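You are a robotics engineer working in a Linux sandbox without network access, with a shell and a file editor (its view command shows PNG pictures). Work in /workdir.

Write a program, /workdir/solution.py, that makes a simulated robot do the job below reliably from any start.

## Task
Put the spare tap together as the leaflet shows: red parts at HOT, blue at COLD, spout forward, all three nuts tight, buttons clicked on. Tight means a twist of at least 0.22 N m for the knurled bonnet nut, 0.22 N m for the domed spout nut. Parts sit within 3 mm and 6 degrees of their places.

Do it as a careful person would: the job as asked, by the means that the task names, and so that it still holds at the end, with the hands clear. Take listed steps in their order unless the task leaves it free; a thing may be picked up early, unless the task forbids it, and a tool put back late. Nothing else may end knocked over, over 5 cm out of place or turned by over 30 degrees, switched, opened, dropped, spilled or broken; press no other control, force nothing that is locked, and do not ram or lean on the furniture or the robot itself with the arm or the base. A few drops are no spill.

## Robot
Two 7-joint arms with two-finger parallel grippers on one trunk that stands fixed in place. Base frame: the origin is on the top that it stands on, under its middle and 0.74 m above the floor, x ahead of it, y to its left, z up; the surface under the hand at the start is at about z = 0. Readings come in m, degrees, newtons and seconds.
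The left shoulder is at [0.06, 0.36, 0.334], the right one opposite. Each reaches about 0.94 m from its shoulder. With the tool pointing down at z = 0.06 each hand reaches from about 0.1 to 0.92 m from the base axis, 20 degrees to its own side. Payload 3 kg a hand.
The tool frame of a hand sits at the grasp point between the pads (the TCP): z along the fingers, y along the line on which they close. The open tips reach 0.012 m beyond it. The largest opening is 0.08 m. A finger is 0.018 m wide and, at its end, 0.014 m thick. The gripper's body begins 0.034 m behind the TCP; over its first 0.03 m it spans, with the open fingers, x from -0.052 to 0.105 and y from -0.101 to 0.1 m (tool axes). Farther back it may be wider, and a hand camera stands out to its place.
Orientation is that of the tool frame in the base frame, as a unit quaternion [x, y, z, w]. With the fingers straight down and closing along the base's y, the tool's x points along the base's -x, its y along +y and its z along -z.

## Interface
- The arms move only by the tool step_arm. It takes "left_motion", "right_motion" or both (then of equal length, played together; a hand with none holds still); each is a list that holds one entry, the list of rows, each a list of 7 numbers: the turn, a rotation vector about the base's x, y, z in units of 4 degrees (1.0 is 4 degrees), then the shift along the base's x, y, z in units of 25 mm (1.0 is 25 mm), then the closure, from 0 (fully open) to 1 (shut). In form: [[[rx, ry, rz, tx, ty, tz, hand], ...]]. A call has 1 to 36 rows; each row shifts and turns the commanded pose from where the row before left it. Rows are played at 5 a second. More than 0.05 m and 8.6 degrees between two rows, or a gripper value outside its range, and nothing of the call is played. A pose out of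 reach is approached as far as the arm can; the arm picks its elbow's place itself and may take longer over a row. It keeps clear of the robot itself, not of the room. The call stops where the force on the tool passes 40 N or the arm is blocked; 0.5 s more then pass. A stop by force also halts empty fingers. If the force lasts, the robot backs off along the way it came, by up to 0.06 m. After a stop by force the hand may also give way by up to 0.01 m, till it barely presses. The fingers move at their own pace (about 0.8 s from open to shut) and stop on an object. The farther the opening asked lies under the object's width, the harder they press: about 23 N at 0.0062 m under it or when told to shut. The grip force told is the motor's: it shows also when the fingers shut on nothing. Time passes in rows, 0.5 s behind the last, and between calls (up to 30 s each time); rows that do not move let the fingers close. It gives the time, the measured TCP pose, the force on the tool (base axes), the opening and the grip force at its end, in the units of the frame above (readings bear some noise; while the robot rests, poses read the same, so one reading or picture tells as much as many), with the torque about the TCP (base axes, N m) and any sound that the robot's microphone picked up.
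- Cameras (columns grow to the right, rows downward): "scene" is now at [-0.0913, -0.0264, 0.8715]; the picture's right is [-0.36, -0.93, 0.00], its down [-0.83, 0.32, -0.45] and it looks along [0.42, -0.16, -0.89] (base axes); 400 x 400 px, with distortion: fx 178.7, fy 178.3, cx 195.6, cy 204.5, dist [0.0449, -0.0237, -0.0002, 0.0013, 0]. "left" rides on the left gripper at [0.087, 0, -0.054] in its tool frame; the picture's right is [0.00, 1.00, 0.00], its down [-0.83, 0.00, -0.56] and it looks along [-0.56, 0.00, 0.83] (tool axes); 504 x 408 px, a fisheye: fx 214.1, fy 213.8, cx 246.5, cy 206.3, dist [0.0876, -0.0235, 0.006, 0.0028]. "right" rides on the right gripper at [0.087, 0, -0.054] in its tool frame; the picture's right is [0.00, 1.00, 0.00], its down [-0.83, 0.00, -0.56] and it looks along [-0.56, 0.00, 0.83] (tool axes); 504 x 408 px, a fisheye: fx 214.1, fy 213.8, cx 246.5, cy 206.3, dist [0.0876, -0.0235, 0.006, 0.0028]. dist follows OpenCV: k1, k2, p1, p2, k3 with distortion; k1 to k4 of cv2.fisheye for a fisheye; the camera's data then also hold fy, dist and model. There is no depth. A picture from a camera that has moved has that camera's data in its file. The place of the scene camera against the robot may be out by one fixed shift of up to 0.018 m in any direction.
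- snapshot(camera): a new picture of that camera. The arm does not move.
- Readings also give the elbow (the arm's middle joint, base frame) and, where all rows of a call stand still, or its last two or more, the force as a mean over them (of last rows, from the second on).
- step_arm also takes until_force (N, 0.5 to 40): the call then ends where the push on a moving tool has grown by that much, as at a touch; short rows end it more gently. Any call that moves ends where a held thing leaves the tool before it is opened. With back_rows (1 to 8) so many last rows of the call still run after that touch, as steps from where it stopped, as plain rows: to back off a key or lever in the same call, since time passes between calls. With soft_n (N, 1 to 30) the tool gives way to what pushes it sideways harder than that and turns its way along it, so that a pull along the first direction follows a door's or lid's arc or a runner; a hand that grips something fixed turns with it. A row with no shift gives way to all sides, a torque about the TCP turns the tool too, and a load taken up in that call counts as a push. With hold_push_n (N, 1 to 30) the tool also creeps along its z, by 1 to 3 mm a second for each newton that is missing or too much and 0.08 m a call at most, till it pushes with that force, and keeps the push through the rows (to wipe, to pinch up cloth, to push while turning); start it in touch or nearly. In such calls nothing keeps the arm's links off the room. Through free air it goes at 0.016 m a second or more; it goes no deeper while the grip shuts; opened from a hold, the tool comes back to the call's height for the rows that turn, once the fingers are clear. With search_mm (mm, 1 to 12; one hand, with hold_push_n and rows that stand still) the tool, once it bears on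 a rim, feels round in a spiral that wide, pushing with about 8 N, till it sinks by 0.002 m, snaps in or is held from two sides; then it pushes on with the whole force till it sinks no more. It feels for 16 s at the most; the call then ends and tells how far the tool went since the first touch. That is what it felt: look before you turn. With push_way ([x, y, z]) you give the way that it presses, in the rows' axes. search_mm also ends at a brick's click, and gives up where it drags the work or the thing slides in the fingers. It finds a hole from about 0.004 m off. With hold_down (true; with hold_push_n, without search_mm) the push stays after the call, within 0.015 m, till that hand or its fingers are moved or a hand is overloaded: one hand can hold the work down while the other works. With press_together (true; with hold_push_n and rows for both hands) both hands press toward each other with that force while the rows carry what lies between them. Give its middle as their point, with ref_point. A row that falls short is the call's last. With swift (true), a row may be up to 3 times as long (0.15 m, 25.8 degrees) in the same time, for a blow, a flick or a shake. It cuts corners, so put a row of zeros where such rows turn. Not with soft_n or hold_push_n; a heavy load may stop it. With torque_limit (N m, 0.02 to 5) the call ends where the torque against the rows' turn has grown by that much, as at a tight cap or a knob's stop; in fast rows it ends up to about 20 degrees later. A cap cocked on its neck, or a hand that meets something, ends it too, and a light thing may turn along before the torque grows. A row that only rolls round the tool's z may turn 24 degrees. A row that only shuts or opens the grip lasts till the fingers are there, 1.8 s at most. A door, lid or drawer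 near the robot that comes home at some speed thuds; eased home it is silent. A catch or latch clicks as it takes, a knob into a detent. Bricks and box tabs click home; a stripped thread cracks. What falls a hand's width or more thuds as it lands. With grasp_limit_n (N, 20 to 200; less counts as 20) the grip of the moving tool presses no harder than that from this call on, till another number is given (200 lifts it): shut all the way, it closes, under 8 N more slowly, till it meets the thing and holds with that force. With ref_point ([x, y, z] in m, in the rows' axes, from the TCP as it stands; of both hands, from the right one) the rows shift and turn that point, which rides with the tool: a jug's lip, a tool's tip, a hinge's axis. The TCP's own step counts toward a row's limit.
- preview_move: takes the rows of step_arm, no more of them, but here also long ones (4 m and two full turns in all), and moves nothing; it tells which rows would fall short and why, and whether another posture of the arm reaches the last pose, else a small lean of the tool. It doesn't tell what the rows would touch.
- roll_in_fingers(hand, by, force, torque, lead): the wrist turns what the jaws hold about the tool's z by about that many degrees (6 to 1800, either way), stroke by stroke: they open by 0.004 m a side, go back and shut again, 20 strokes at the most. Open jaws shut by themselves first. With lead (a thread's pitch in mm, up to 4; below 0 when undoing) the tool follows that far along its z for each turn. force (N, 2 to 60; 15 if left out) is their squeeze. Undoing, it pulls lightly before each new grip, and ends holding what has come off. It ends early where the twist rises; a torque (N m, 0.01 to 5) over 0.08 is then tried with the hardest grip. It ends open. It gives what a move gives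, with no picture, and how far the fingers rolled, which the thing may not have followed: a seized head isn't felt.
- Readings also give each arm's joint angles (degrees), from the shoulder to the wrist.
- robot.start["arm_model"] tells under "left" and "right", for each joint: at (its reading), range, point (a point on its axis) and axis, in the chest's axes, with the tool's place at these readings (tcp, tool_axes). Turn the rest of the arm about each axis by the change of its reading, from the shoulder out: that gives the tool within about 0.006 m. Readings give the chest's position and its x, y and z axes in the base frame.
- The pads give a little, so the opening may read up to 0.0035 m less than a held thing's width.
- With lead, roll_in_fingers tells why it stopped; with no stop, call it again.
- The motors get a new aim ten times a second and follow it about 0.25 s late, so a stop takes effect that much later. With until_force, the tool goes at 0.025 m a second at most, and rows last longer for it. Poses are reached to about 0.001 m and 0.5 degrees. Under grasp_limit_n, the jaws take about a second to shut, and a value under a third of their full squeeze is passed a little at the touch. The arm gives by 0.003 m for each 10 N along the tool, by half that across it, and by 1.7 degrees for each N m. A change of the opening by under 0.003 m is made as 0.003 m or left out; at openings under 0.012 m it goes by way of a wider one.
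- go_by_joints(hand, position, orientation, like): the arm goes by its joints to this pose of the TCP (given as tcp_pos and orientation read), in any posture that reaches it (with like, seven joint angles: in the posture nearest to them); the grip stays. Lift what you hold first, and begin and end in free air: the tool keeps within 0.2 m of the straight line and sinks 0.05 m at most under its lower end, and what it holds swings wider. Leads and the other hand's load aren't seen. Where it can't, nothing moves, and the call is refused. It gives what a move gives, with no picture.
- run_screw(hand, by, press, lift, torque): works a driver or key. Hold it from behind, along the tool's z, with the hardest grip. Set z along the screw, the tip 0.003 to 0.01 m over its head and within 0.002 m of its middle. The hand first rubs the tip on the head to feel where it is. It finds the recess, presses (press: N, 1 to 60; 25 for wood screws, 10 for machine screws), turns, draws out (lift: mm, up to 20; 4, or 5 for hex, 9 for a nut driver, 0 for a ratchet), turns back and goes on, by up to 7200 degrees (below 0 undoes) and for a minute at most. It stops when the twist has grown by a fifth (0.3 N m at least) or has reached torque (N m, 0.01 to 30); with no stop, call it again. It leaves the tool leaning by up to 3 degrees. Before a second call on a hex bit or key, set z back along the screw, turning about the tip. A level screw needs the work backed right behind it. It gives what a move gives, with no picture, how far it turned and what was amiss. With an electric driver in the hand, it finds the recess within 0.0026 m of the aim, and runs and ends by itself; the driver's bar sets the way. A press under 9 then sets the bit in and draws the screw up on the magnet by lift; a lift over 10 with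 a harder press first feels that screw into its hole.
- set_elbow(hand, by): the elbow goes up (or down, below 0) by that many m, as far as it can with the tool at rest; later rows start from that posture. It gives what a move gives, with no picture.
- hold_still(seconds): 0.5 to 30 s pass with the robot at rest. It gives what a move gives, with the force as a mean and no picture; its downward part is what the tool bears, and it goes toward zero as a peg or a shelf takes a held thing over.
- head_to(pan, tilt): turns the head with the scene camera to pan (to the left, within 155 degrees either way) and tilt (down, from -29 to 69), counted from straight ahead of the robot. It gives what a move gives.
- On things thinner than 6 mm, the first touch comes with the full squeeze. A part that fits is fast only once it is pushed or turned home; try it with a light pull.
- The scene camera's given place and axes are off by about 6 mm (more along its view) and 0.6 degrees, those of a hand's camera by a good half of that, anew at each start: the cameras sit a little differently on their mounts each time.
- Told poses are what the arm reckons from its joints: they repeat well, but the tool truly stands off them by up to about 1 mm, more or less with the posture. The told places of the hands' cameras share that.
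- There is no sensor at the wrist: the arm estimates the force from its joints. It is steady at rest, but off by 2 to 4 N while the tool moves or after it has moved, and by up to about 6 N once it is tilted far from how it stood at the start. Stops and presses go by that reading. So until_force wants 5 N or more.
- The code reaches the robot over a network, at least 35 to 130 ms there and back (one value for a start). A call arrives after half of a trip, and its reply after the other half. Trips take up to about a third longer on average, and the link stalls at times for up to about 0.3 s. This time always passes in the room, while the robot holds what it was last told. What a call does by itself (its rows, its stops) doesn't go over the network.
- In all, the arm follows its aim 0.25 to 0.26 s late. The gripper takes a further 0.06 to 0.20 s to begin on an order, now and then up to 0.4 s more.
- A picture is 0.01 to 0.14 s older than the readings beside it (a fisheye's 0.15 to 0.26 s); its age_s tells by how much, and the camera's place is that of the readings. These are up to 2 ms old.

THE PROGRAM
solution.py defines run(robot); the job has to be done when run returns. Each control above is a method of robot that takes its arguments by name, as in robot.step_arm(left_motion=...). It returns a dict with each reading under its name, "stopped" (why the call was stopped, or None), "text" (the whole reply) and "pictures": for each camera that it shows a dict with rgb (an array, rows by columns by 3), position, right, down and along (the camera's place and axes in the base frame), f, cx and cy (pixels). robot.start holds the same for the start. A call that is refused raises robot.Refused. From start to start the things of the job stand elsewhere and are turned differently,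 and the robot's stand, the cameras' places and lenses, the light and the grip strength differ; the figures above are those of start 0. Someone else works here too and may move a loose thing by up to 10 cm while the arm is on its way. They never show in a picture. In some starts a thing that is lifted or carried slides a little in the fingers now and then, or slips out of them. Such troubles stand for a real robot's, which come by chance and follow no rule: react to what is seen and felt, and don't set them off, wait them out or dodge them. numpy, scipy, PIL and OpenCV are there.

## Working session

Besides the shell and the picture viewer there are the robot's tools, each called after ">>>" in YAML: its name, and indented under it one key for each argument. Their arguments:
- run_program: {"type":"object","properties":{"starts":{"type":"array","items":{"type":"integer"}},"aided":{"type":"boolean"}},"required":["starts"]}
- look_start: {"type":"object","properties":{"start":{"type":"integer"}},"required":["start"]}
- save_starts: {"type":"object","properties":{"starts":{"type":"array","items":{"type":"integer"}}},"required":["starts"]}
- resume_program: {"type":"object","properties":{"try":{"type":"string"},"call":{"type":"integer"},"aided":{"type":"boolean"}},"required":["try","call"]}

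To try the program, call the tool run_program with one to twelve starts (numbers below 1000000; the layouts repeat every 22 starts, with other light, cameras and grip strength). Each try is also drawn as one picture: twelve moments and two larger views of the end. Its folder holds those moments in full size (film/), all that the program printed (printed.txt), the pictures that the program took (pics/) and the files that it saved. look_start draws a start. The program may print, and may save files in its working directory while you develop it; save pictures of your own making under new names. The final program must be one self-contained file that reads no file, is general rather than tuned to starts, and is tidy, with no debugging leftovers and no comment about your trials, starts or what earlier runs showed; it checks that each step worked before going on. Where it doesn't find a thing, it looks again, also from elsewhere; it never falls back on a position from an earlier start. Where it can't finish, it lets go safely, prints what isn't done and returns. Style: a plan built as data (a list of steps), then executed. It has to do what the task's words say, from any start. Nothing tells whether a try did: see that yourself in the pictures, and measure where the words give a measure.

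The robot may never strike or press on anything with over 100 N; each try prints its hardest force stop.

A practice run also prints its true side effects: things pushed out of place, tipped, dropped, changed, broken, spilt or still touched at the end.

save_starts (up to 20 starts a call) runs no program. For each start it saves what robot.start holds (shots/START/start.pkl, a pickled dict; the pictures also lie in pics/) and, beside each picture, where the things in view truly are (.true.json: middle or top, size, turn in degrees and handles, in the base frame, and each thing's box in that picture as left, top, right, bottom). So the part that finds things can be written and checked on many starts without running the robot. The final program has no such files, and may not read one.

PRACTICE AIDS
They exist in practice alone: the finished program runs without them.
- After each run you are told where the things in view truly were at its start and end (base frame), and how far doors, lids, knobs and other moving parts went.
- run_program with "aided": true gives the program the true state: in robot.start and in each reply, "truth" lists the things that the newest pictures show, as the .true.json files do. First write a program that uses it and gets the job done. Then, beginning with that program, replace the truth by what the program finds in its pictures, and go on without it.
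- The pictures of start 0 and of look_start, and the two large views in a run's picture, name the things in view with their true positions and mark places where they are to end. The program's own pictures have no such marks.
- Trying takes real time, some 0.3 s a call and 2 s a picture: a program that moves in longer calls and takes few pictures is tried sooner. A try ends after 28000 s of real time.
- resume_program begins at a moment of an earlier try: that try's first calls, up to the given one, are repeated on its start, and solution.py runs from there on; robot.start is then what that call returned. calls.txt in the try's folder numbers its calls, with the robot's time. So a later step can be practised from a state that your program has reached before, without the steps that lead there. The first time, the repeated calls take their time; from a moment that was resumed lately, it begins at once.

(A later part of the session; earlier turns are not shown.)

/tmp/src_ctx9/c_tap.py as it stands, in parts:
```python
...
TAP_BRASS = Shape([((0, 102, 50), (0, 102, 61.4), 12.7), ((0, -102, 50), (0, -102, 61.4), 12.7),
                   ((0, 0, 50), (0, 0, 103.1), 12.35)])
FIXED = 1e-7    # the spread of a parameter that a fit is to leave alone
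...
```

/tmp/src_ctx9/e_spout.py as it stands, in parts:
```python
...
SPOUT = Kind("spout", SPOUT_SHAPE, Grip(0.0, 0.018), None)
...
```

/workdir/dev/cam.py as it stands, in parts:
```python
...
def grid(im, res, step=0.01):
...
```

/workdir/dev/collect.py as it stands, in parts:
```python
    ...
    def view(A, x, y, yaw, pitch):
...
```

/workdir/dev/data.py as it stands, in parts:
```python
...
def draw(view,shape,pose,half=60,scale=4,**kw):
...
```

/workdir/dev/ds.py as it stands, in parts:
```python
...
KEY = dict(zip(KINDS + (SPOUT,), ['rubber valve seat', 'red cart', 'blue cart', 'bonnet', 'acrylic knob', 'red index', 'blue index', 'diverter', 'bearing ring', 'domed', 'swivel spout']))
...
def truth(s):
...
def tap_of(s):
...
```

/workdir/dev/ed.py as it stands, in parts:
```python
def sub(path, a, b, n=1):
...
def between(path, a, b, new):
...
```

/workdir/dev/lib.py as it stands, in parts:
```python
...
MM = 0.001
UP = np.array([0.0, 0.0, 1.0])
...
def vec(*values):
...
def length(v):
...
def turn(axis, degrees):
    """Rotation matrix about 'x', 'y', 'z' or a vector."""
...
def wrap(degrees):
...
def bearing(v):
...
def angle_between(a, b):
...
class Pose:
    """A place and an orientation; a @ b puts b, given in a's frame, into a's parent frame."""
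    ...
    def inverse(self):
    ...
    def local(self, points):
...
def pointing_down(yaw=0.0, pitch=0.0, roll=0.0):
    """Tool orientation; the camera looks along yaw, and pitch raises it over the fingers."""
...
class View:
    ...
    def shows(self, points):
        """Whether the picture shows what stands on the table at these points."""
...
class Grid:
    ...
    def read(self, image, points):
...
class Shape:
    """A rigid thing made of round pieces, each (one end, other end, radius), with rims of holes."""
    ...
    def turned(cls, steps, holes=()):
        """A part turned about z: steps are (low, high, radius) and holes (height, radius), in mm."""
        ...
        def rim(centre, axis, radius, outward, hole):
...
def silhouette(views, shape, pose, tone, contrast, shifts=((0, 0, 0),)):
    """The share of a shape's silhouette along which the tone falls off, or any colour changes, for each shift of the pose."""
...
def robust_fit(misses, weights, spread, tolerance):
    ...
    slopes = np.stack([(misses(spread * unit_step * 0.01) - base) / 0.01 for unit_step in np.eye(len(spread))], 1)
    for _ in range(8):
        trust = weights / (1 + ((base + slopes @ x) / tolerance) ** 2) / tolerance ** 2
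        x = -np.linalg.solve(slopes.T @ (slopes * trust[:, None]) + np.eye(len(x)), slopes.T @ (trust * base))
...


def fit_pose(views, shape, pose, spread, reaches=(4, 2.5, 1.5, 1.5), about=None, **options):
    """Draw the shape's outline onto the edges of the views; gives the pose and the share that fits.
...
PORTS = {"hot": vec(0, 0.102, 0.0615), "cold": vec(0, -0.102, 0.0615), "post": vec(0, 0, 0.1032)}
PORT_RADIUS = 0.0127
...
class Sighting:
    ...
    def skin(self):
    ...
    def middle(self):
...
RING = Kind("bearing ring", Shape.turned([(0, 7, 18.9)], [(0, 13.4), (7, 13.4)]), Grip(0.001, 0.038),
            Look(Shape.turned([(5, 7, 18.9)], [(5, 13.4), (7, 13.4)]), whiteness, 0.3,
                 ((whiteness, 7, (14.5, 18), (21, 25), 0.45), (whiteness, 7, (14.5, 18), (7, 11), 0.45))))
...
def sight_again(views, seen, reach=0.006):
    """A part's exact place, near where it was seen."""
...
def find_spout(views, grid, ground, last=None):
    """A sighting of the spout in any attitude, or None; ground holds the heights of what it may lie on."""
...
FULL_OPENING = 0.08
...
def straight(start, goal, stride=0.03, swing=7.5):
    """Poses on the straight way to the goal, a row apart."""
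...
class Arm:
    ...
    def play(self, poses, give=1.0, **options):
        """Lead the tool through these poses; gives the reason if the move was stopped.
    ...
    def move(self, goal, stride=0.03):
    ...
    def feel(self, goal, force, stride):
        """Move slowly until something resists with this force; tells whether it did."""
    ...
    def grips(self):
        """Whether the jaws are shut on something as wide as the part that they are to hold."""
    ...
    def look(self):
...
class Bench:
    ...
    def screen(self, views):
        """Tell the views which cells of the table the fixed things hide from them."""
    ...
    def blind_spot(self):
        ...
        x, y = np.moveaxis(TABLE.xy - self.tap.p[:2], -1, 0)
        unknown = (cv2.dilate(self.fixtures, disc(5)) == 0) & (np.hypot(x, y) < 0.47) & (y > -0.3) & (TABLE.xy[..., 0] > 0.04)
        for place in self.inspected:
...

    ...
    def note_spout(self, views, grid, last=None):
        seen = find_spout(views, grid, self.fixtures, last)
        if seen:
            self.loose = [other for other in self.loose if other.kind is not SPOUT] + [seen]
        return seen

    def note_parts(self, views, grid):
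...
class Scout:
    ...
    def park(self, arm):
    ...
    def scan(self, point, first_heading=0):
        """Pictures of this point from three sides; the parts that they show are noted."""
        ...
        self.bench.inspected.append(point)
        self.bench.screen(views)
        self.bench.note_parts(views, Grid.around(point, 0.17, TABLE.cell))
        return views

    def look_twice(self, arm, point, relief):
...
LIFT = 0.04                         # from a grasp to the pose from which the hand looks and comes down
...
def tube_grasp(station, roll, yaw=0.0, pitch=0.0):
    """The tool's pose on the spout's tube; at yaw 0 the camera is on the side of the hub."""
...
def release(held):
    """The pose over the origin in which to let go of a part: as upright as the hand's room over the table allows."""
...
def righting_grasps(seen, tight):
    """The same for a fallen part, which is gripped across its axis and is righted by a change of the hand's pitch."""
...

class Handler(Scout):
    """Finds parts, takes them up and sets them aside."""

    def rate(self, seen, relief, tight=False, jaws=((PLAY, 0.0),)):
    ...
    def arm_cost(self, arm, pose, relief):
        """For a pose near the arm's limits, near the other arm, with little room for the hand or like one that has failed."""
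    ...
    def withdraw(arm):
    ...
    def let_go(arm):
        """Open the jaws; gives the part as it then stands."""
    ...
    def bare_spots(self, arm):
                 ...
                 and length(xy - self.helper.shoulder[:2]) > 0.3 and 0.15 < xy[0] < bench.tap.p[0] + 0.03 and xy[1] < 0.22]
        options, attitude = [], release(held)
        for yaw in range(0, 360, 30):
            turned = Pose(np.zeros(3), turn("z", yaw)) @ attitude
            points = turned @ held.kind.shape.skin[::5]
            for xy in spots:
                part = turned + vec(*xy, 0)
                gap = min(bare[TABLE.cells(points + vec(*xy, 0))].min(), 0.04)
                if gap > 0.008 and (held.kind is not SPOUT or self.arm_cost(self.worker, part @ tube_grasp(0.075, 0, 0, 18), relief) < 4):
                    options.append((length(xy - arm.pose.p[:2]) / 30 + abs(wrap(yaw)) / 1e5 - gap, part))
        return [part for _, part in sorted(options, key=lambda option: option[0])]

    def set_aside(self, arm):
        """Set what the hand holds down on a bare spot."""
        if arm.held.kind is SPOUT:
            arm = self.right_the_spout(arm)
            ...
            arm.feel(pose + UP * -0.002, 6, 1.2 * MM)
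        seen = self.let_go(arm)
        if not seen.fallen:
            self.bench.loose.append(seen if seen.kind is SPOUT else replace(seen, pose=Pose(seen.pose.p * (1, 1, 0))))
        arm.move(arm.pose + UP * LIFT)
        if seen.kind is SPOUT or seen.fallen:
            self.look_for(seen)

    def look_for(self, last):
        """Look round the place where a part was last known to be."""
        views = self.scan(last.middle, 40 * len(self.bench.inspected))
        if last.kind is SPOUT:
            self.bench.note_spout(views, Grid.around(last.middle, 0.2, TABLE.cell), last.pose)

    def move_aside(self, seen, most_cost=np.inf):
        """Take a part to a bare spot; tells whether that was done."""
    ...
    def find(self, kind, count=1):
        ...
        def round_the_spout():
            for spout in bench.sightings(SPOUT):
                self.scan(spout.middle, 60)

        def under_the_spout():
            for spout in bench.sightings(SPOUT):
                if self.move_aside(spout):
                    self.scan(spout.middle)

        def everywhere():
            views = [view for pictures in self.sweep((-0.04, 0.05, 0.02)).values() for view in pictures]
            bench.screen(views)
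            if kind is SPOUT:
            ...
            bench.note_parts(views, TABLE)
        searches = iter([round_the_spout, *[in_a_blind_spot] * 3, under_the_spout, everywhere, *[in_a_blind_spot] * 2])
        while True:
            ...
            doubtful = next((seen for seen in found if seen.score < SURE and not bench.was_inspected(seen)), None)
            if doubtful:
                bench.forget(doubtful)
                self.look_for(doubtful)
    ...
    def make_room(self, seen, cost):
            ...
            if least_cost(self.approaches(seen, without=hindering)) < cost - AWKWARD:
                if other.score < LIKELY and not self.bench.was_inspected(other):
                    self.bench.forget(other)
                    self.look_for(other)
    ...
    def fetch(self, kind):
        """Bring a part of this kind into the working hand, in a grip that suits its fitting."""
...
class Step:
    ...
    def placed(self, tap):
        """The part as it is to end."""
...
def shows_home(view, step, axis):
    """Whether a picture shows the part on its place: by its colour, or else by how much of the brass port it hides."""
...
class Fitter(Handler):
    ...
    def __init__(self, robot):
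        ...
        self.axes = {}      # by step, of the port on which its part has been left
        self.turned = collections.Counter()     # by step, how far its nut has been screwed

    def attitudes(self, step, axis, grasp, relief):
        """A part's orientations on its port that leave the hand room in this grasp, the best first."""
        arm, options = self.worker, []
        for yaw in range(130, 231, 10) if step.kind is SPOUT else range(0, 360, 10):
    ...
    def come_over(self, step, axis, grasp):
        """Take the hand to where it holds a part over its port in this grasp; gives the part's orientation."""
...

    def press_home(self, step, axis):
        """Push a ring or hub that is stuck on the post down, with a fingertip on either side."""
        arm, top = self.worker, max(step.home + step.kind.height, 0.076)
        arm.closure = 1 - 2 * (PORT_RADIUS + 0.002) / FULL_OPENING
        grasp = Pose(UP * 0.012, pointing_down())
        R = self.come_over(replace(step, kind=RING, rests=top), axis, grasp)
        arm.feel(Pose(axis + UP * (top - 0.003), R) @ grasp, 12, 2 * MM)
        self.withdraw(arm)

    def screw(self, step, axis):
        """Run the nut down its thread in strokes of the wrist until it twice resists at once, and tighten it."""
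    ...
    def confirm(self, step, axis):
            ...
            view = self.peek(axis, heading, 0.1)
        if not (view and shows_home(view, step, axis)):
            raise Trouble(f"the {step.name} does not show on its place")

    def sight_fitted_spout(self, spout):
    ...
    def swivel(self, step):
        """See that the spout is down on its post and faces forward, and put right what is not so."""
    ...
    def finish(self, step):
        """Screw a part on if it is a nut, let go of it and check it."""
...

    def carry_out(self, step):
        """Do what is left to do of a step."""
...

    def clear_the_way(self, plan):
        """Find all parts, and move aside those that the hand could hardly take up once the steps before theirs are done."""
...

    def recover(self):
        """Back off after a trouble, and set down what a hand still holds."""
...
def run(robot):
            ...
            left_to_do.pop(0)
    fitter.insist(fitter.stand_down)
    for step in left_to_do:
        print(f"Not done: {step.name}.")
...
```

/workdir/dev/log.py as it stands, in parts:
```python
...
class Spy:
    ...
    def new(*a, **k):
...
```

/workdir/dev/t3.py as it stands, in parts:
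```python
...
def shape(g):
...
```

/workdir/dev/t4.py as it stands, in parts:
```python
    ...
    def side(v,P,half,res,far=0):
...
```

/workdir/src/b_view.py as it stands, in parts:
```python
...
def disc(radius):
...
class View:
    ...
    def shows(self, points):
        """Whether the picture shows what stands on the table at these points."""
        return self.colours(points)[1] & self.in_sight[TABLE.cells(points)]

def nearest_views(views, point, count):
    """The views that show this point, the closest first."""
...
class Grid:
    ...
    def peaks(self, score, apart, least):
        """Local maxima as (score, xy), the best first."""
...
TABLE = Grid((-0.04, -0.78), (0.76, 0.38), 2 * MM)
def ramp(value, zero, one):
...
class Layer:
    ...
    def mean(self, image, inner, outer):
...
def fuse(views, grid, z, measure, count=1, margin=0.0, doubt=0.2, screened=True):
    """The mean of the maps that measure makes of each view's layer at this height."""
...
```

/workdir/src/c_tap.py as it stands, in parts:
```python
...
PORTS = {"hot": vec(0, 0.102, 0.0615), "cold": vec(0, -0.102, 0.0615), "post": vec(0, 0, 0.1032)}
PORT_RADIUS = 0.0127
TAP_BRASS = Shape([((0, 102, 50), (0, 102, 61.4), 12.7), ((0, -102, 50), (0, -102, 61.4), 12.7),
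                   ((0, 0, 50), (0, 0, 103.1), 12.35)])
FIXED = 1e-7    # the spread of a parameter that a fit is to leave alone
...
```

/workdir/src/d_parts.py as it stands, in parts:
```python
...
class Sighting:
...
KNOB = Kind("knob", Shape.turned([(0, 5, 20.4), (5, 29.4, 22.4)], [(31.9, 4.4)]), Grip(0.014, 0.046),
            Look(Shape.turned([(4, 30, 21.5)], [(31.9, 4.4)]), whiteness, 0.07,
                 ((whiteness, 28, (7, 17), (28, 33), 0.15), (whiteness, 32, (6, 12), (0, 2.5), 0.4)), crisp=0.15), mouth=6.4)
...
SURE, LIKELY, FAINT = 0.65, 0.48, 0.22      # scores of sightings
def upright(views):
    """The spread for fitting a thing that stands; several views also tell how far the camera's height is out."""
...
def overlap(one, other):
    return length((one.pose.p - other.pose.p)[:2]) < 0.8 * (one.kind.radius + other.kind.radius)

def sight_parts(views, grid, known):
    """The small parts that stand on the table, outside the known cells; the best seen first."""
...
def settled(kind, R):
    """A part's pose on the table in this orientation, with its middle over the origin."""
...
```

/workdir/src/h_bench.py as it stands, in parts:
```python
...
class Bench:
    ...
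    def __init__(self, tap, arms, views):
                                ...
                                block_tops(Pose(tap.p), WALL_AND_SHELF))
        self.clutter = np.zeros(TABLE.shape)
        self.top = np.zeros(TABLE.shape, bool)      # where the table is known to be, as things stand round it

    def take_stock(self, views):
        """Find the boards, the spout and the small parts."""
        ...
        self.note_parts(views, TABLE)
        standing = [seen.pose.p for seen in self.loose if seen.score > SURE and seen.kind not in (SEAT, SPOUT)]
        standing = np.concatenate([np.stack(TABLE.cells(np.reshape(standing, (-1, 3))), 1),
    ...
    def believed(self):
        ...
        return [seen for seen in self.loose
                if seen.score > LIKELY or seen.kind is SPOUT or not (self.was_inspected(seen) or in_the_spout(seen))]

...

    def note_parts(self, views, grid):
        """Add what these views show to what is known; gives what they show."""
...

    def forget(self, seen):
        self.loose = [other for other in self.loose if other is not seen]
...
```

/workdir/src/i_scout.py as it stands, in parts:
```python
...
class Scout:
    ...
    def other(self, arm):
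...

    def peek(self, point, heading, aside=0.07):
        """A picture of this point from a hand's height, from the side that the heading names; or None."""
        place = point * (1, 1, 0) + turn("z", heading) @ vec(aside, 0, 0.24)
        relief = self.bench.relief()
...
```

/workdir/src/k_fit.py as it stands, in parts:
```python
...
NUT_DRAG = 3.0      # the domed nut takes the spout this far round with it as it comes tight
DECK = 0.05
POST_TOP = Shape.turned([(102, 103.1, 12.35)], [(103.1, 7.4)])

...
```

View /tmp/m.png

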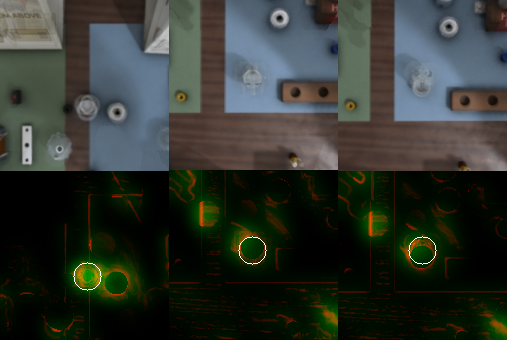

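```bash
cd /workdir; cp -r src /tmp/src_ctx10; cat > src/d_tumbled.py <<'E'
# ---------------------------------------------------------------- parts that may have tumbled

KNOB_BORE = Shape.turned([(0, 0.1, 4.7)])
KNOB_FACES = 19.7 * MM      # between the radii of the knob's top and of its wider foot


def edginess(views, grid, foot):
    """From 0 to 1, how sharply the colour changes just over this level."""
    return fuse(views, grid, foot + 0.008, lambda layer: [np.hypot(*layer.edge)], screened=not foot)[0]


def outlined(views, kind, pose, shifts=((0, 0, 0),)):
    ways = (None, 7), (kind.look.tone, kind.look.contrast)
    return np.mean([silhouette(views, kind.shape, pose, tone, contrast, shifts) for tone, contrast in ways], axis=0)


def sight_among(views, kind, poses, reach):
    """The best of these poses, moved onto the part's outline; also gives the share of that which edges draw."""
    shifts = level_shifts(reach, 1.5 * MM)
    scores = np.array([outlined(views, kind, pose, shifts) for pose in poses])
    best, shift = np.unravel_index(scores.argmax(), scores.shape)
    pose, share = fit_pose(views, kind.shape, poses[best] + shifts[shift], [0.003, 0.003, 0.001, FIXED, FIXED, 0.1],
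                           (2.5, 1.5, 1.5), creases=False)
    score = float(outlined(views, kind, pose)[0] * ramp(share, 0.05, 0.28))
    return Sighting(kind, pose + UP * (poses[best].p[2] - pose.p[2]), score, fallen=bool(pose.R[2, 2] < 0.9)), share


def sight_at_rest(views, kind, place):
    """A part near this place, in the attitude whose outline fits best; one that stands is given as upright."""
    def attitudes(tilt):
        return [settled(kind, turn("z", yaw) @ turn("y", tilt)) + place for yaw in range(0, 360 if tilt % 180 else 1, 15)]
    seen, _ = max((sight_among(views, kind, attitudes(tilt), 0.014) for tilt in (0, 180, *kind.lies)),
                  key=lambda fit: fit[0].score * fit[1])
    return replace(seen, pose=Pose(vec(*seen.pose.p[:2], place[2])), fallen=False) if abs(seen.pose.R[2, 2]) > 0.9 else seen


def sight_strays(views, kind, grid, foot, news):
    """Parts of this kind, however they lie, at the spots of a level where the most edges are new."""
    spots = cv2.GaussianBlur(np.float32(news), (0, 0), 0.8 * max(kind.radius, kind.height / 2) / grid.cell)
    found = [sight_at_rest(near, kind, vec(*xy, foot)) for _, xy in grid.peaks(spots, 0.014, 0.08)[:5]
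             for near in [nearest_views(views, vec(*xy, foot + 0.01), 4)] if near]
    return [seen for seen in found if seen.score > 0.3]


def foot_radius(view, pose):
    """The radius of the knob's face at this pose, from its bore to its far rim."""
    shifts = level_shifts(0.003, 0.2 * MM) @ pose.R.T
    face = pose + shifts[silhouette([view], KNOB_BORE, pose, brightness, -1.5, shifts).argmax()]
    away, radii = bearing(-face.local(view.pose.p)), np.arange(17, 22.6, 0.25) * MM
    rays = np.array([turn("z", away + angle)[:, 0] for angle in range(-40, 41, 4)])
    colours = view.colours(face @ np.multiply.outer(radii, rays))[0]
    steps = np.linalg.norm(colours[4:] - colours[:-4], axis=-1)
    return radii[2 + (steps / (steps.max(0) + 3)).mean(1).argmax()]


def shows_foot(views, seen):
    """How much the end that this sighting takes for the foot looks like it; 0 if no picture shows that end."""
    def facing(least, most):
        return [view for view in views if least <= angle_between(seen.pose.p - view.pose.p, seen.pose.R[:, 2]) < most]
    if seen.kind is KNOB:
        return sum(np.clip((foot_radius(view, seen.pose) - KNOB_FACES) / MM, -0.5, 0.5) for view in facing(38, 68))
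    mouth = Shape.turned([(0, 0.1, seen.kind.mouth)])
    return sum(silhouette([view], mouth, seen.pose, brightness, -0.25, level_shifts(0.001, 0.5 * MM)).max() - 0.4 for view in facing(0, 60))


def right_way_round(views, seen, expected):
    """The sighting, turned end for end if its ends show so; in doubt its axis is nearer the expected one."""
    pose = seen.pose @ Pose(UP * seen.kind.height, turn("x", 180))
    ways = [seen, replace(seen, pose=pose, fallen=True)] if seen.kind.mouth else [seen]
    return max(ways, key=lambda way: len(ways) == 1 or shows_foot(views, way) + 0.1 * way.pose.R[:, 2] @ expected)


E
PYTHONPATH=dev python - <<'E'
from ed import *
B='src/h_bench.py'
sub(B,'''        self.clutter = np.zeros(TABLE.shape)
''','''        self.clutter = np.zeros(TABLE.shape)
        self.upset = set()      # the kinds of which a part may have tumbled
        self.old_edges = {}     # by level, those of everything but the tap's parts
''')
sub(B,'''        standing = [seen.pose.p for seen''','''        parts = self.covered(TABLE, *(seen.skin for seen in self.loose if seen.score > LIKELY)) & ~self.covered(TABLE)
        self.old_edges = {foot: cv2.dilate(edginess(views, TABLE, foot), disc(2)) * ~parts for foot in (0.0, DECK)}
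        standing = [seen.pose.p for seen''')
sub(B,'''if seen.score > LIKELY or seen.kind is SPOUT or not (self.was_inspected(seen) or in_the_spout(seen))]''',
 '''if seen.score > LIKELY or seen.kind is SPOUT or not (seen.examined and self.was_inspected(seen) or in_the_spout(seen))]''')
between(B,'''    def note_parts(self''','''    def forget(''','''    def strays(self, views, grid):
        """The parts of upset kinds that these views show on the table, on a board or on the tap's deck."""
        cells, found = TABLE.cells(grid.xy), []
        known = [seen.skin for seen in (*self.loose, *self.fitted) if seen.score > SURE or seen.kind is SPOUT]
        free = cv2.dilate(stamped(np.zeros(TABLE.shape), self.tap @ TAP_BRASS.skin, *known), disc(3)) == 0
        for foot, edges in self.old_edges.items() if self.upset else ():
            level = free & (abs(self.fixtures - foot - 0.007) < 0.01)
            news = (edginess(views, grid, foot) - edges[cells]).clip(0) * level[cells]
            found += [seen for kind in self.upset for seen in sight_strays(views, kind, grid, foot, news)]
        return found

    def note_parts(self, views, grid):
        """Add what these views show to what is known."""
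        spout = [seen.skin for seen in self.sightings(SPOUT)]
        for seen in self.strays(views, grid) + sight_parts(views, grid, self.covered(grid, *spout)):
            rivals = [other for other in self.loose if other.kind is not SPOUT and overlap(seen, other)]
            if all(seen.score > other.score for other in rivals):
                seen.examined = seen.kind not in self.upset
                self.loose = [other for other in self.loose if other not in rivals] + [seen]

    def level_at(self, point):
        """The height of what a part at this point rests on."""
        return float(min(self.fixtures[TABLE.cells(point)], point[2], DECK))

''')
sub('src/k_fit.py','DECK = 0.05\n','')
sub('src/c_tap.py','PORT_RADIUS = 0.0127\n','PORT_RADIUS = 0.0127\nDECK = 0.05\n')
sub('src/d_parts.py','length((one.pose.p - other.pose.p)[:2])','length((one.middle - other.middle)[:2])')
sub('src/b_view.py','''        """Whether the picture shows what stands on the table at these points."""
        return self.colours(points)[1] & self.in_sight[TABLE.cells(points)]''','''        """Whether the picture shows what stands at these points, where on the table something may hide it."""
        return self.colours(points)[1] & (self.in_sight[TABLE.cells(points)] | (points[..., 2] > 0.05))''')
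S='src/i_scout.py'
sub(S,'''    def peek(self, point, heading, aside=0.07):
        """A picture of this point from a hand's height, from the side that the heading names; or None."""
        place = point * (1, 1, 0) + turn("z", heading) @ vec(aside, 0, 0.24)''','''    def peek(self, point, heading, aside=0.07, height=0.24):
        """A picture of this point from the side that the heading names; or None."""
        place = point * (1, 1, 0) + turn("z", heading) @ vec(aside, 0, height)''')
E
cat src/e_spout.py | sed -n 1,119p; cd dev; python - <<'E'
from ds import *
for s in range(20):
    try: T=truth(s); tap=tap_of(s)
    except Exception as e: print(s,e); continue
    P=np.array([t['centre'] for t in T if any(k in t['name'] for k in KEY.values())]); P=P[np.linalg.norm(P-tap.p,axis=1)<.5]
    print(s,(tap.p[:2]*1000).round(),((P-tap.p).min(0)[:2]*1000).round(),((P-tap.p).max(0)[:2]*1000).round(),end=' | ')
E
```

```text
# ---------------------------------------------------------------- finding the spout

SPOUT_SHAPE = Shape([((0, 0, 0), (0, 0, 29.8), 18.85), ((16, 0, 14.4), (158, 0, 60), 8), ((158, 0, 60), (163, 0, 55.3), 8),
                     ((163, 0, 55.3), (165.4, 0, 44.7), 8), ((165.4, 0, 44.7), (166.4, 0, 31), 9.7)],
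                    [((0, 0, 0), 13.8), ((0, 0, 29.8), 13.8)])
SPOUT = Kind("spout", SPOUT_SHAPE, Grip(0.0, 0.018), None)
SPOUT_AT_REST = turn("y", 11.5)     # upright on a table, on its hub and its nozzle
TUBE_ROOT, TUBE_END = SPOUT_SHAPE.pieces[1][:2]
TUBE_WAY = unit(TUBE_END - TUBE_ROOT)
TUBE = Pose(TUBE_ROOT, turn("y", -np.degrees(np.arcsin(TUBE_WAY[2]))))     # x along the tube, z over it
HUB_TOP = Shape.turned([(28.3, 29.8, 18.85)], [(29.8, 14.9), (28.3, 13.6)])
HUB_FOOT = Shape.turned([(0.9, 1.0, 13.6)])     # the opening, as it shows through the bore


def stripes(views, grid, known, count):
    """Pale stripes as wide as the spout's tube, each as (middle, direction)."""
    best, headings = np.zeros(grid.shape), np.zeros(grid.shape)
    for z in (0.015, 0.03, 0.045, 0.06):
        pale = fuse(views, grid, z, lambda layer: whiteness(layer.rgb) - 4, screened=False)[0]
        for heading in range(0, 180, 6):
            turned = Turned(grid, heading)
            tone = turned.of(pale)
            ridge = turned.strip(tone, (0.025, 0.005)) - np.maximum(*(turned.strip(tone, (0.025, 0.003), (0, side)) for side in (-0.0131, 0.0131)))
            score = turned.back(np.minimum(*(turned.strip(ridge, (0, 0), (end, 0)) for end in (-0.025, 0.025))))
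            headings, best = np.where(score > best, heading, headings), np.maximum(score, best)
    for _, xy in grid.peaks(best * ~known, 0.04, 0.05)[:count]:
        yield vec(*xy, 0), turn("z", headings[grid.cells(xy)])[:, 0]


def tube_in_space(views, middle, way):
    """Two points on the axis of the tube whose stripe was seen here."""
    stations, aside, heights = np.linspace(-0.04, 0.04, 9), np.arange(-0.018, 0.019, 1.5 * MM), np.arange(0.006, 0.08, 3 * MM)
    s, l, z = np.meshgrid(stations, aside, heights, indexing="ij")
    points = middle + s[..., None] * way + l[..., None] * cross(UP, way) + z[..., None] * UP
    score = np.zeros(s.shape)
    for view in views:
        normal = unit(cross(way, points - view.pose.p))
        rgb, shown = view.colours(points + np.multiply.outer(vec(-10, 10, -5.5, -2, 2, 5.5) * MM, normal))
        tone = whiteness(rgb)
        score += shown.all(0) * np.clip(tone[2:].mean(0) - tone[:2].mean(0), -0.2, 0.8)
    l0, z0, l1, z1 = np.indices(s.shape[1:] * 2).reshape(4, -1)
    total = sum(score[k, np.rint(l0 + (l1 - l0) * f).astype(int), np.rint(z0 + (z1 - z0) * f).astype(int)]
                for k, f in enumerate(np.linspace(0, 1, len(stations))))
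    k = int(total.argmax())
    return points[0, l0[k], z0[k]], points[-1, l1[k], z1[k]]


def gleam(views, pose, shifts=((0, 0, 0),)):
    """How well the spout's skin is pale wherever it mirrors the ceiling, for each shift of the pose."""
    groups = np.minimum(SPOUT_SHAPE.owner, 2)
    total, count = np.zeros((3, len(shifts))), np.full((3, len(shifts)), 1.0)
    for view in views:
        eye = pose.local(view.pose.p)
        sight = unit(eye - SPOUT_SHAPE.skin)
        facing = (sight * SPOUT_SHAPE.normals).sum(1)
        mirrored = (2 * facing[:, None] * SPOUT_SHAPE.normals - sight) @ pose.R[2]
        bright = np.flatnonzero((facing > 0.3) & (mirrored > 0.1))
        bright = bright[~SPOUT_SHAPE.hides(eye, SPOUT_SHAPE.skin[bright])]
        rgb, shown = view.colours(pose @ SPOUT_SHAPE.skin[bright] + np.asarray(shifts)[:, None])
        weights = (groups[bright] == np.arange(3)[:, None]) * facing[bright]
        total += weights @ (shown * paper(rgb) * ramp(rgb[..., 1], 60, 100)).T
        count += weights @ shown.T
    return (total / count).mean(0)


def fit_spout(views, pose, reaches=(4, 2.5, 1.5, 1.5)):
    """The pose drawn onto the edges, and how well it then fits."""
    pose, share = fit_pose(views, SPOUT_SHAPE, pose, [0.005] * 3 + [0.15] * 3, reaches)
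    return Sighting(SPOUT, pose, float(3.2 * share * gleam(views, pose)[0] * silhouette(views, SPOUT_SHAPE, pose, whiteness, 0.25)[0]))


def spout_guesses(views, middle, way):
    """Poses of a spout whose tube shows as this stripe, the likeliest first."""
    a, b = tube_in_space(views, middle, way)
    guesses = []
    for axis, roll in itertools.product((unit(b - a), unit(a - b)), range(0, 360, 15)):
        R = turn(axis, roll) @ Rotation.align_vectors([axis, UP], [TUBE_WAY, UP], [1e4, 1])[0].as_matrix()
        pose = Pose((a + b) / 2 - R @ (TUBE_ROOT + TUBE_END) / 2, R)
        shifts = np.outer(np.arange(-0.06, 0.061, 2.5 * MM), axis)
        scores = gleam(views, pose, shifts) * (silhouette(views, SPOUT_SHAPE, pose, whiteness, 0.25, shifts) + 0.3)
        guesses.append((scores.max(), pose + shifts[scores.argmax()]))
    return [pose for _, pose in sorted(guesses, key=lambda guess: -guess[0])]


def find_spout(views, grid, ground, last=None):
    """A sighting of the spout in any attitude, or None; ground holds the heights of what it may lie on."""
    def best_fit(near, poses):
        found = [fit_spout(near, pose, (6, 4, 2.5, 1.5, 1.5)) for pose in poses]
        return max(found, key=lambda seen: seen.score * above_ground(seen.skin))

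    def above_ground(skin):
        return ramp(np.mean(skin[:, 2] < ground[TABLE.cells(skin)] - 0.008), 0.3, 0.1)

    def polished(near, seen):
        if not FAINT < seen.score < SURE:
            return seen
        return best_fit(near, [seen.pose @ TUBE @ Pose(vec(slide, 0, 0), turn("x", roll)) @ TUBE.inverse()
                               for slide in (-0.006, 0, 0.006) for roll in (-12, 0, 12)])
    found = [polished(views, best_fit(views, [last]))] if last else []
    for middle, way in stripes(views, grid, cv2.dilate(ground, disc(2))[TABLE.cells(grid.xy)] > 0.048, 4):
        near = nearest_views(views, middle + 0.03 * UP, 5)
        if len(near) > 1 and all(seen.score < 0.55 for seen in found):
            found.append(polished(near, best_fit(near, spout_guesses(near, middle, way)[:6])))
    found = [seen for seen in found if seen.score * above_ground(seen.skin) > 0.3]
    return max(found, key=lambda seen: seen.score, default=None)


def hub_in_view(view, pose):
    """The spout's pose from a look down its bore, or None: the top rims give the hub's place, the bottom rim its lean."""
    shifts = (level_shifts(0.007, 0.4 * MM)[:, None] + np.outer(np.arange(-0.01, 0.0101, MM), UP)).reshape(-1, 3)
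    pose = pose + shifts[silhouette([view], HUB_TOP, pose, None, 12, shifts).argmax()]
    pose, share = fit_pose([view], HUB_TOP, pose, [0.001] * 3 + [FIXED] * 3, (1.5, 1.5))
    shifts = level_shifts(0.004, 0.15 * MM)
    scores = silhouette([view], HUB_FOOT, pose, goldenness, -0.6, shifts) + silhouette([view], HUB_FOOT, pose, whiteness, 0.8, shifts)
    top = Pose(pose @ (UP * SPOUT.height))
    lean = np.concatenate([np.zeros(3), cross(shifts[scores.argmax()], UP) / SPOUT.height])
    return top.nudged(lean) @ top.inverse() @ pose if share > 0.2 else None


0 [ 440. -200.] [-303. -270.] [ 68. 318.] | 1 [ 440. -200.] [-318. -244.] [ -0. 367.] | 2 [ 440. -200.] [-288. -272.] [168. 391.] | 3 [ 440. -200.] [-295. -258.] [ 93. 394.] | 4 [ 441. -149.] [-349. -275.] [122. 395.] | 5 [ 390. -150.] [-313. -198.] [  9. 399.] | 6 [ 441. -150.] [-322. -280.] [161. 362.] | 7 [ 439. -199.] [-329. -180.] [ 19. 379.] | 8 [ 440. -150.] [-337. -228.] [111. 374.] | 9 [ 390. -200.] [-333. -240.] [ 59. 330.] | 10 [ 439. -200.] [-380. -177.] [ 31. 368.] | 11 [ 439. -400.] [-307. -154.] [ 97. 413.] | 12 [ 439. -200.] [-347. -197.] [ 41. 391.] | 13 [ 440. -200.] [-325. -206.] [ 65. 297.] | 14 [ 441. -301.] [-381. -274.] [182. 325.] | 15 [ 390. -150.] [-291. -271.] [115. 410.] | 16 [ 389. -150.] [-294. -174.] [121. 392.] | 17 [ 390. -150.] [-304. -207.] [186. 367.] | 18 [ 440. -200.] [-317. -176.] [ 50. 317.] | 19 [ 440. -249.] [-326. -275.] [119. 368.] | 
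```

```bash
cd /workdir; PYTHONPATH=dev python - <<'E'
from ed import *
B='src/h_bench.py'
sub(B,'(np.hypot(x, y) < 0.47) & (y > -0.3) & (TABLE.xy[..., 0] > 0.04)','(np.hypot(x, y) < 0.47) & (x < 0.2) & (y > -0.3) & (TABLE.xy[..., 0] > 0.04)')
between(B,'    def level_at(','    def forget(','')
sub(B,'''        seen = find_spout(views, grid, self.fixtures, last)
''','''        seen = views and find_spout(views, grid, self.fixtures, last)
''')
sub(B,'''other.kind is not SPOUT] + [seen]
        return seen
''','''other.kind is not SPOUT] + [seen]
''')
H='src/j_handle.py'
sub(H,'''        self.bench.screen(views)
        now = sight_again([view for view in views if view.shows(seen.middle[None])[0]] or views, seen)
''','''        self.bench.screen(views)
        views = [view for view in views if view.shows(seen.middle[None])[0]] or views
        now = sight_among(views, seen.kind, [seen.pose], 0.006)[0] if seen.fallen else sight_again(views, seen)
''')
between(H,'''        options, attitude = [], release(held)''','''    def set_aside(''','''        options, attitude = [], release(held)
        again = next_grasp(replace(held, pose=attitude))
        for yaw in range(0, 360, 30):
            turned = Pose(np.zeros(3), turn("z", yaw)) @ attitude
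            points = turned @ held.kind.shape.skin[::5]
            for xy in spots:
                part = turned + vec(*xy, 0)
                gap = min(bare[TABLE.cells(points + vec(*xy, 0))].min(), 0.04)
                if gap > 0.008:
                    then = min(self.arm_cost(self.worker, part @ again, relief), 40) if again else 0
                    options.append((length(xy - arm.pose.p[:2]) / 30 + abs(wrap(yaw)) / 1e5 - gap + then / 200, part))
        return [part for _, part in sorted(options, key=lambda option: option[0])]

''')
sub(H,'''class Handler(Scout):
    """Finds parts, takes them up and sets them aside."""
''','''def next_grasp(seen):
    """The grasp in which a part is to be taken up from where it rests, or None if any side will do."""
    if seen.kind is SPOUT:
        return tube_grasp(0.075, 0, 0, 18)
    return min(righting_grasps(seen, False), key=lambda option: option[0])[1] if abs(seen.pose.R[2, 2]) < 0.7 else None


class Handler(Scout):
    """Finds parts, takes them up and sets them aside."""

    def __init__(self, robot):
        super().__init__(robot)
        self.spout_moved = False
''')
between(H,'''        seen = self.let_go(arm)
        if not seen.fallen:''','''    def look_for(''','''        seen = self.let_go(arm)
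        if seen.kind is not SPOUT:
            R = seen.pose.R if seen.fallen else np.eye(3)
            seen = replace(seen, pose=settled(seen.kind, R) + seen.middle * (1, 1, 0), examined=not seen.fallen)
        self.bench.loose.append(seen)
        arm.move(arm.pose + UP * LIFT)
        if seen.kind is SPOUT:
            self.spout_moved = True
            self.look_for(seen)

''')
sub(H,'''    def move_aside(''','''    def examine(self, last):
        """Look at a part that may have tumbled from above and from its sides, to tell how it rests."""
        bench, place = self.bench, vec(*last.middle[:2], last.skin[:, 2].min())
        place[2] = min(place[2].clip(0), bench.fixtures[TABLE.cells(place)])
        views = [self.peek(place, heading, 0.1, place[2] + 0.13) for heading in range(0, 360, 90)]
        views = [view for view in [*views, self.peek(place, 180, 0.02, place[2] + 0.19)] if view]
        bench.forget(last)
        bench.screen(views)
        views = nearest_views(views, place + UP * 0.01, 5)
        seen = views and sight_at_rest(views, last.kind, place)
        if seen and seen.score > LIKELY:
            bench.loose.append(right_way_round(views, seen, last.pose.R[:, 2]))
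        elif not bench.was_inspected(last):
            self.look_for(last)

    def move_aside(''')
sub(H,'''            for spout in bench.sightings(SPOUT):
                if self.move_aside(spout):
                    self.scan(spout.middle)
''','''            for spout in bench.sightings(SPOUT):
                if not self.spout_moved and self.move_aside(spout):
                    self.scan(spout.middle)

        def round_the_ports():
            for port in PORTS.values() if kind in bench.upset else ():
                self.look_for(Sighting(kind, bench.tap @ Pose(port)))
''')
sub(H,'''        def everywhere():
''','''        def everywhere():
            bench.upset |= {kind} - {SPOUT}
''')
sub(H,'searches = iter([round_the_spout, *[in_a_blind_spot] * 3, under_the_spout, everywhere, *[in_a_blind_spot] * 2])',
 'searches = iter([round_the_ports, round_the_spout, *[in_a_blind_spot] * 3, under_the_spout, everywhere, *[in_a_blind_spot] * 2])')
sub(H,'''            if doubtful:
                bench.forget(doubtful)''','''            if tumbled := next((seen for seen in found if not seen.examined), None):
                self.examine(tumbled)
            elif doubtful:
                bench.forget(doubtful)''')
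sub(H,'''                if other.score < LIKELY and not self.bench.was_inspected(other):
''','''                if not other.examined:
                    self.examine(other)
                    return True
                if other.score < LIKELY and not self.bench.was_inspected(other):
''')
sub(H,'''            bench.loose.append(right_way_round(views, seen, last.pose.R[:, 2]))
''','''            bench.loose.append(right_way_round(views, seen, last.pose.R[:, 2]))
            bench.inspected.append(place)
''')
sub(H,'for _ in range(8):\n            seen = self.find','for _ in range(10):\n            seen = self.find')
K='src/k_fit.py'
sub(K,'''        self.turned = collections.Counter()     # by step, how far its nut has been screwed
''','''        self.turned = collections.Counter()     # by step, how far its nut has been screwed
        self.step = None    # the one in hand
        self.lost = []      # parts that are yet to be looked for, as they were last known
        self.troubled = False
''')
between(K,'    def press_home(','    def screw(','''    def press_home(self, step, axis):
        """Push a part that is stuck on its port down: a button by its top, the others with a fingertip on either side."""
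        arm, top = self.worker, max(step.home + step.kind.height, 0.076)
        arm.closure = 0.97 if step.by == "click" else 1 - 2 * (PORT_RADIUS + 0.002) / FULL_OPENING
        grasp = Pose(UP * 0.012, pointing_down())
        R = self.come_over(replace(step, kind=RING, rests=top), axis, grasp)
        arm.feel(Pose(axis + UP * (top - 0.003 - 0.0003 * step.push), R) @ grasp, max(step.push, 12), 2 * MM)
        self.withdraw(arm)

''')
sub(K,'''        if not (view and shows_home(view, step, axis)):
''','''        if not (view and shows_home(view, step, axis)):
            self.lost.append(step.placed(self.bench.tap))
''')
between(K,'''    def carry_out(''','''    def clear_the_way(''','''    def note_fitted(self, step, axis, R):
        self.axes[step] = axis
        self.bench.fitted.append(Sighting(step.kind, Pose(axis + UP * step.home, R)))

    def carry_out(self, step):
        """Do what is left to do of a step."""
        self.step = step
        if step.by == "swivel":
            return self.swivel(step)
        if step not in self.axes:
            self.fetch(step.kind)
            axis = step.placed(self.bench.tap).pose.p * (1, 1, 0)
            R = self.come_over(step, axis, self.worker.held.pose.inverse())
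            self.note_fitted(step, (self.lower_spout if step.kind is SPOUT else self.lower)(step, axis, R), R)
        self.finish(step)

''')
between(K,'''    def recover(''',None,'') if False else None
s=open(K).read(); i=s.index('    def recover(')
open(K,'w').write(s[:i]+'''    def trace(self, lost):
        """Look for a lost part. One that was lost at its port and shows nowhere else is taken to be on it."""
        bench, step = self.bench, self.step
        goal = step.placed(bench.tap).pose if step and step.kind is lost.kind else None

        def at_the_port(seen):
            return goal is not None and length((seen.pose.p - goal.p)[:2]) < 0.008

        def count_elsewhere():
            return sum(seen.score > LIKELY and not at_the_port(seen) for seen in bench.sightings(lost.kind))
        known = count_elsewhere()
        bench.upset |= {lost.kind} - {SPOUT}
        self.look_for(lost)
        for seen in bench.sightings(lost.kind):
            if not seen.examined and seen.score < SURE:
                self.examine(seen)
        if at_the_port(lost) and count_elsewhere() > known and step in self.axes:
            del self.axes[step], bench.fitted[-1]
        elif at_the_port(lost) and count_elsewhere() <= known and step not in self.axes:
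            bench.loose = [seen for seen in bench.loose if not at_the_port(seen)]
            self.note_fitted(step, goal.p * (1, 1, 0), lost.pose.R if lost.kind is SPOUT else goal.R)
            if step.push > 10:
                self.press_home(step, self.axes[step])

    def recover(self):
        """Back off after a trouble, set down what a hand still holds and look for what it has lost."""
        for arm in self.arms:
            arm.play([arm.pose] * 3)
            if arm.held and not arm.grips():
                self.lost.append(self.let_go(arm))
            if arm.pose.p[2] < 0.16:
                self.withdraw(arm)
        for arm in self.arms:
            if arm.held:
                self.set_aside(arm)
        while self.lost:
            self.trace(self.lost.pop())

    def insist(self, action, *arguments):
        """Do something, and after a trouble try again a few times; tells whether it was done."""
        for _ in range(7):
            try:
                if self.troubled and self.bench:
                    self.recover()
                self.troubled = False
                action(*arguments)
                return True
            except (Trouble, self.robot.Refused, ArithmeticError, LookupError, ValueError) as trouble:
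                self.troubled = True
                print(f"Trouble: {trouble}.")
        return False

    def stand_down(self):
        """Take the hands out of the way."""
        for arm in self.arms if self.bench else ():
            self.park(arm)

    def let_everything_go(self):
        """Lower what a hand still holds till it touches, and open the hand."""
        for arm in self.arms:
            if arm.held:
                arm.feel(arm.pose + UP * -arm.pose.p[2], 6, 4 * MM)
                self.let_go(arm)
                arm.play(straight(arm.pose, arm.pose + UP * 0.1))


''')
sub('src/m_run.py','''    fitter.insist(fitter.stand_down)
''','''    if not fitter.insist(fitter.stand_down):
        fitter.let_everything_go()
''')
E
dev/build.sh dev/lib.py; cat src/a_head.py | sed -n 1,99p | grep -n "import\|class \|def " ; cat dev/fake.py
```

```text
10:import collections
11:import copy
12:import functools
13:import itertools
14:from dataclasses import dataclass, field, replace
16:import cv2
17:import numpy as np
18:from scipy import ndimage, stats
19:from scipy.spatial.transform import Rotation
25:class Trouble(Exception):
31:def vec(*values):
35:def unit(v):
39:def cross(a, b):
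43:def length(v):
47:def turn(axis, degrees):
53:def wrap(degrees):
57:def bearing(v):
61:def angle_between(a, b):
65:def angle_apart(one, other):
71:class Pose:
76:    def __matmul__(self, other):
81:    def __add__(self, shift):
84:    def inverse(self):
87:    def local(self, points):
90:    def nudged(self, change):
95:def pointing_down(yaw=0.0, pitch=0.0, roll=0.0):
from data import *
import lib
Arm.grips=lambda s:True
class Fake:
    class Refused(Exception): pass
    def __init__(s,start):
        s.start=start; s.st=dict(start); s.n=0; s.rows=0
    def set_elbow(s,**k): return dict(s.st,text='')
    def preview_move(s,**k): return {'text':''}
    def step_arm(s,**k):
        s.n+=1
        for side in('left','right'):
            if side+'_motion' in k:
                p=np.array(s.st[side+'_tcp_pos']); R=Rotation.from_quat(s.st[side+'_orientation'])
                for r in k[side+'_motion'][0]:
                    assert length(r[3:6])*0.025<0.0501 and (length(r[:3])*4<8.6 or length(r[:2])<0.05),r
                    p=p+np.array(r[3:6])*0.025; R=Rotation.from_rotvec(np.array(r[:3])*4,degrees=True)*R; s.rows+=1
                s.st[side+'_tcp_pos']=p; s.st[side+'_orientation']=R.as_quat(); s.st[side+'_opening']=0.08*(1-r[6])
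        return dict(s.st,stopped='t' if 'torque_limit' in k else None,text='heard: snap')
class F(Fitter):
    def look_closely(s,arm,seen,relief):
        P=arm.polar(arm.pose); a=s.A[0]; print(arm.side[0],seen.kind.name.split()[-1],*(seen.pose.p[:2]*1000).round().astype(int),'L%.0f c%.0f'%(length(P[3:5]),a.cost)+(' SHOVE%s'%(a.shove[:2]*1000).round() if a.shove is not None else ' off%.0f'%(a.grasp.local(a.entry.p)[1]*1000) if abs(a.grasp.local(a.entry.p)[1])>.001 else ''),end=';') if a.cost>8 or not a.suits else None; return seen
    def come_down(s,seen,A): s.A=A; return super().come_down(seen,A)
    def look_for(s,seen):
        if seen.score<.38: print('look',end=';'); return
        if seen not in s.bench.loose: seen.score=.9; s.bench.loose.append(seen)
    def scan(s,p,h=0): return []
    def find(s,kind,count=1):
        f=[x for x in s.bench.sightings(kind) if x.score>.38][:count]
        if not f: print('MISSING',kind.name,end=';')
        return f or [Sighting(kind,Pose(vec(.4,-.65,0)))]
    def sight_port(s,st,axis): return axis
    def line_up(s,axis,R,h): s.worker.move(Pose(axis+UP*h,R)@s.worker.held.pose.inverse()); return axis
    def confirm(s,*a): pass
    def screw(s,*a): pass
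    def sight_fitted_spout(s,sp):
        if not all(s.peek(sp.middle,h,.1) for h in (100,260)): print('NOPEEK',end=';')
    def swing(s,sp,a): print('swing%.0f'%a,end=';'); super().swing(sp,a)
    def hand_over(s,g): t=super().hand_over(g); gr=t.held.pose.inverse(); print(' pass',t.side[0],round(TUBE.local(gr.p)[0]*1000),round(roll_round_tube(gr)),end=';'); return t
    @staticmethod
    def check_grip(a): pass
class V0:
    tool=Pose(np.zeros(3))
    def blank(s,p): pass
Arm.look=lambda s:V0()

import os
def setup(s):
    f=F(Fake(pickle.load(open(f'/workdir/shots/{s%22}/start.pkl','rb')))); f.helper,f.worker=f.arms; f.sweep(); path=f'/workdir/dev/bench{s}.pkl'
    if not os.path.exists(path):
        V,tap,T,C=scene(s); W=[v for v in V if v.tag in('survey','calib')]
        b=Bench(tap,f.arms,W); b.take_stock(W); N=lambda L:[(x.kind.name,x.pose.p,x.pose.R,x.score) for x in L]
        pickle.dump(dict(tap=(tap.p,tap.R),fixtures=b.fixtures.astype(np.float16),clutter=b.clutter.astype(np.float16),loose=N(b.loose)),open(path,'wb'))
    st=pickle.load(open(path,'rb'))
    b=f.bench=Bench.__new__(Bench); b.tap=Pose(*st['tap']); b.fixtures=st['fixtures'].astype(np.float32); b.clutter=st['clutter'].astype(np.float32)
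    X=TABLE.xy[...,0]-b.tap.p[0]; i=TABLE.cells(b.tap.p+vec(.25,0,0))[0]; band=(X>0.255)&(X<.283)&(b.fixtures>0.8)&(TABLE.xy[...,1]-b.tap.p[1]>-.528)
    b.fixtures=np.where(band,b.fixtures[i][None,:]*(b.fixtures[i][None,:]<.8),b.fixtures)
    b.loose=[Sighting(BYNAME[n],Pose(p,R),sc) for n,p,R,sc in st['loose']]; b.fitted=[]; b.snags=[]; b.top=st.get('top',TABLE.xy[...,1]>-.55); b.inspected=[]
    return f
def picture(f):
    b=f.bench; h=b.relief().grown[0.0]; im=cv2.applyColorMap((np.sqrt(h.clip(0,.15)/.15)*255).astype(np.uint8),cv2.COLORMAP_VIRIDIS)[...,::-1].copy()
    im[(b.clutter>.5)&(h<=0)]=(130,60,60); im=im[::-1,::-1].copy()
    for x in b.loose:
        i,j=TABLE.cells(x.pose.p); cv2.putText(im,x.kind.name.split()[-1][:4]+'%d'%(x.score*10),(im.shape[1]-int(j)-14,im.shape[0]-int(i)-8),0,.36,(255,255,255),1)
    return im[60:]
def resume(run,step):
    import glob,re
    d=glob.glob(f'/workdir/runs/{run}*')[0]; s=int(d.split('start')[-1])%22
    f=F(Fake(pickle.load(open(f'/workdir/shots/{s}/start.pkl','rb')))); f.helper,f.worker=f.arms; f.sweep()
    st=pickle.load(open(f'{d}/state{step}.pkl','rb')); N=lambda L:[Sighting(BYNAME[n],Pose(p,R),sc) for n,p,R,sc in L]
    b=f.bench=Bench.__new__(Bench); b.tap=Pose(*st['tap']); b.fixtures=st['fixtures'].astype(np.float32); b.clutter=st['clutter'].astype(np.float32)
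    b.top=st['top']; b.shown=st['shown'].astype(np.float32); b.inspected=st['inspected']; f.assembled=[s.placed(b.tap) for s in PLAN if s.by!='swivel']; b.loose,b.fitted=N(st['loose']),N(st['fitted'])
    return f
if __name__=='__main__':
  for s in map(int,sys.argv[1:]):
    f=setup(s); print('START',s,end=': ')
    t0=time.time()
    for a,st in [(f.clear_the_way,PLAN)]+[(f.carry_out,st) for st in PLAN]:
        if not f.insist(a,st): print('FAILED',end=''); f.worker.held=f.helper.held=None
        print(end='|')
    print(' %.0fs'%(time.time()-t0),flush=True)
```

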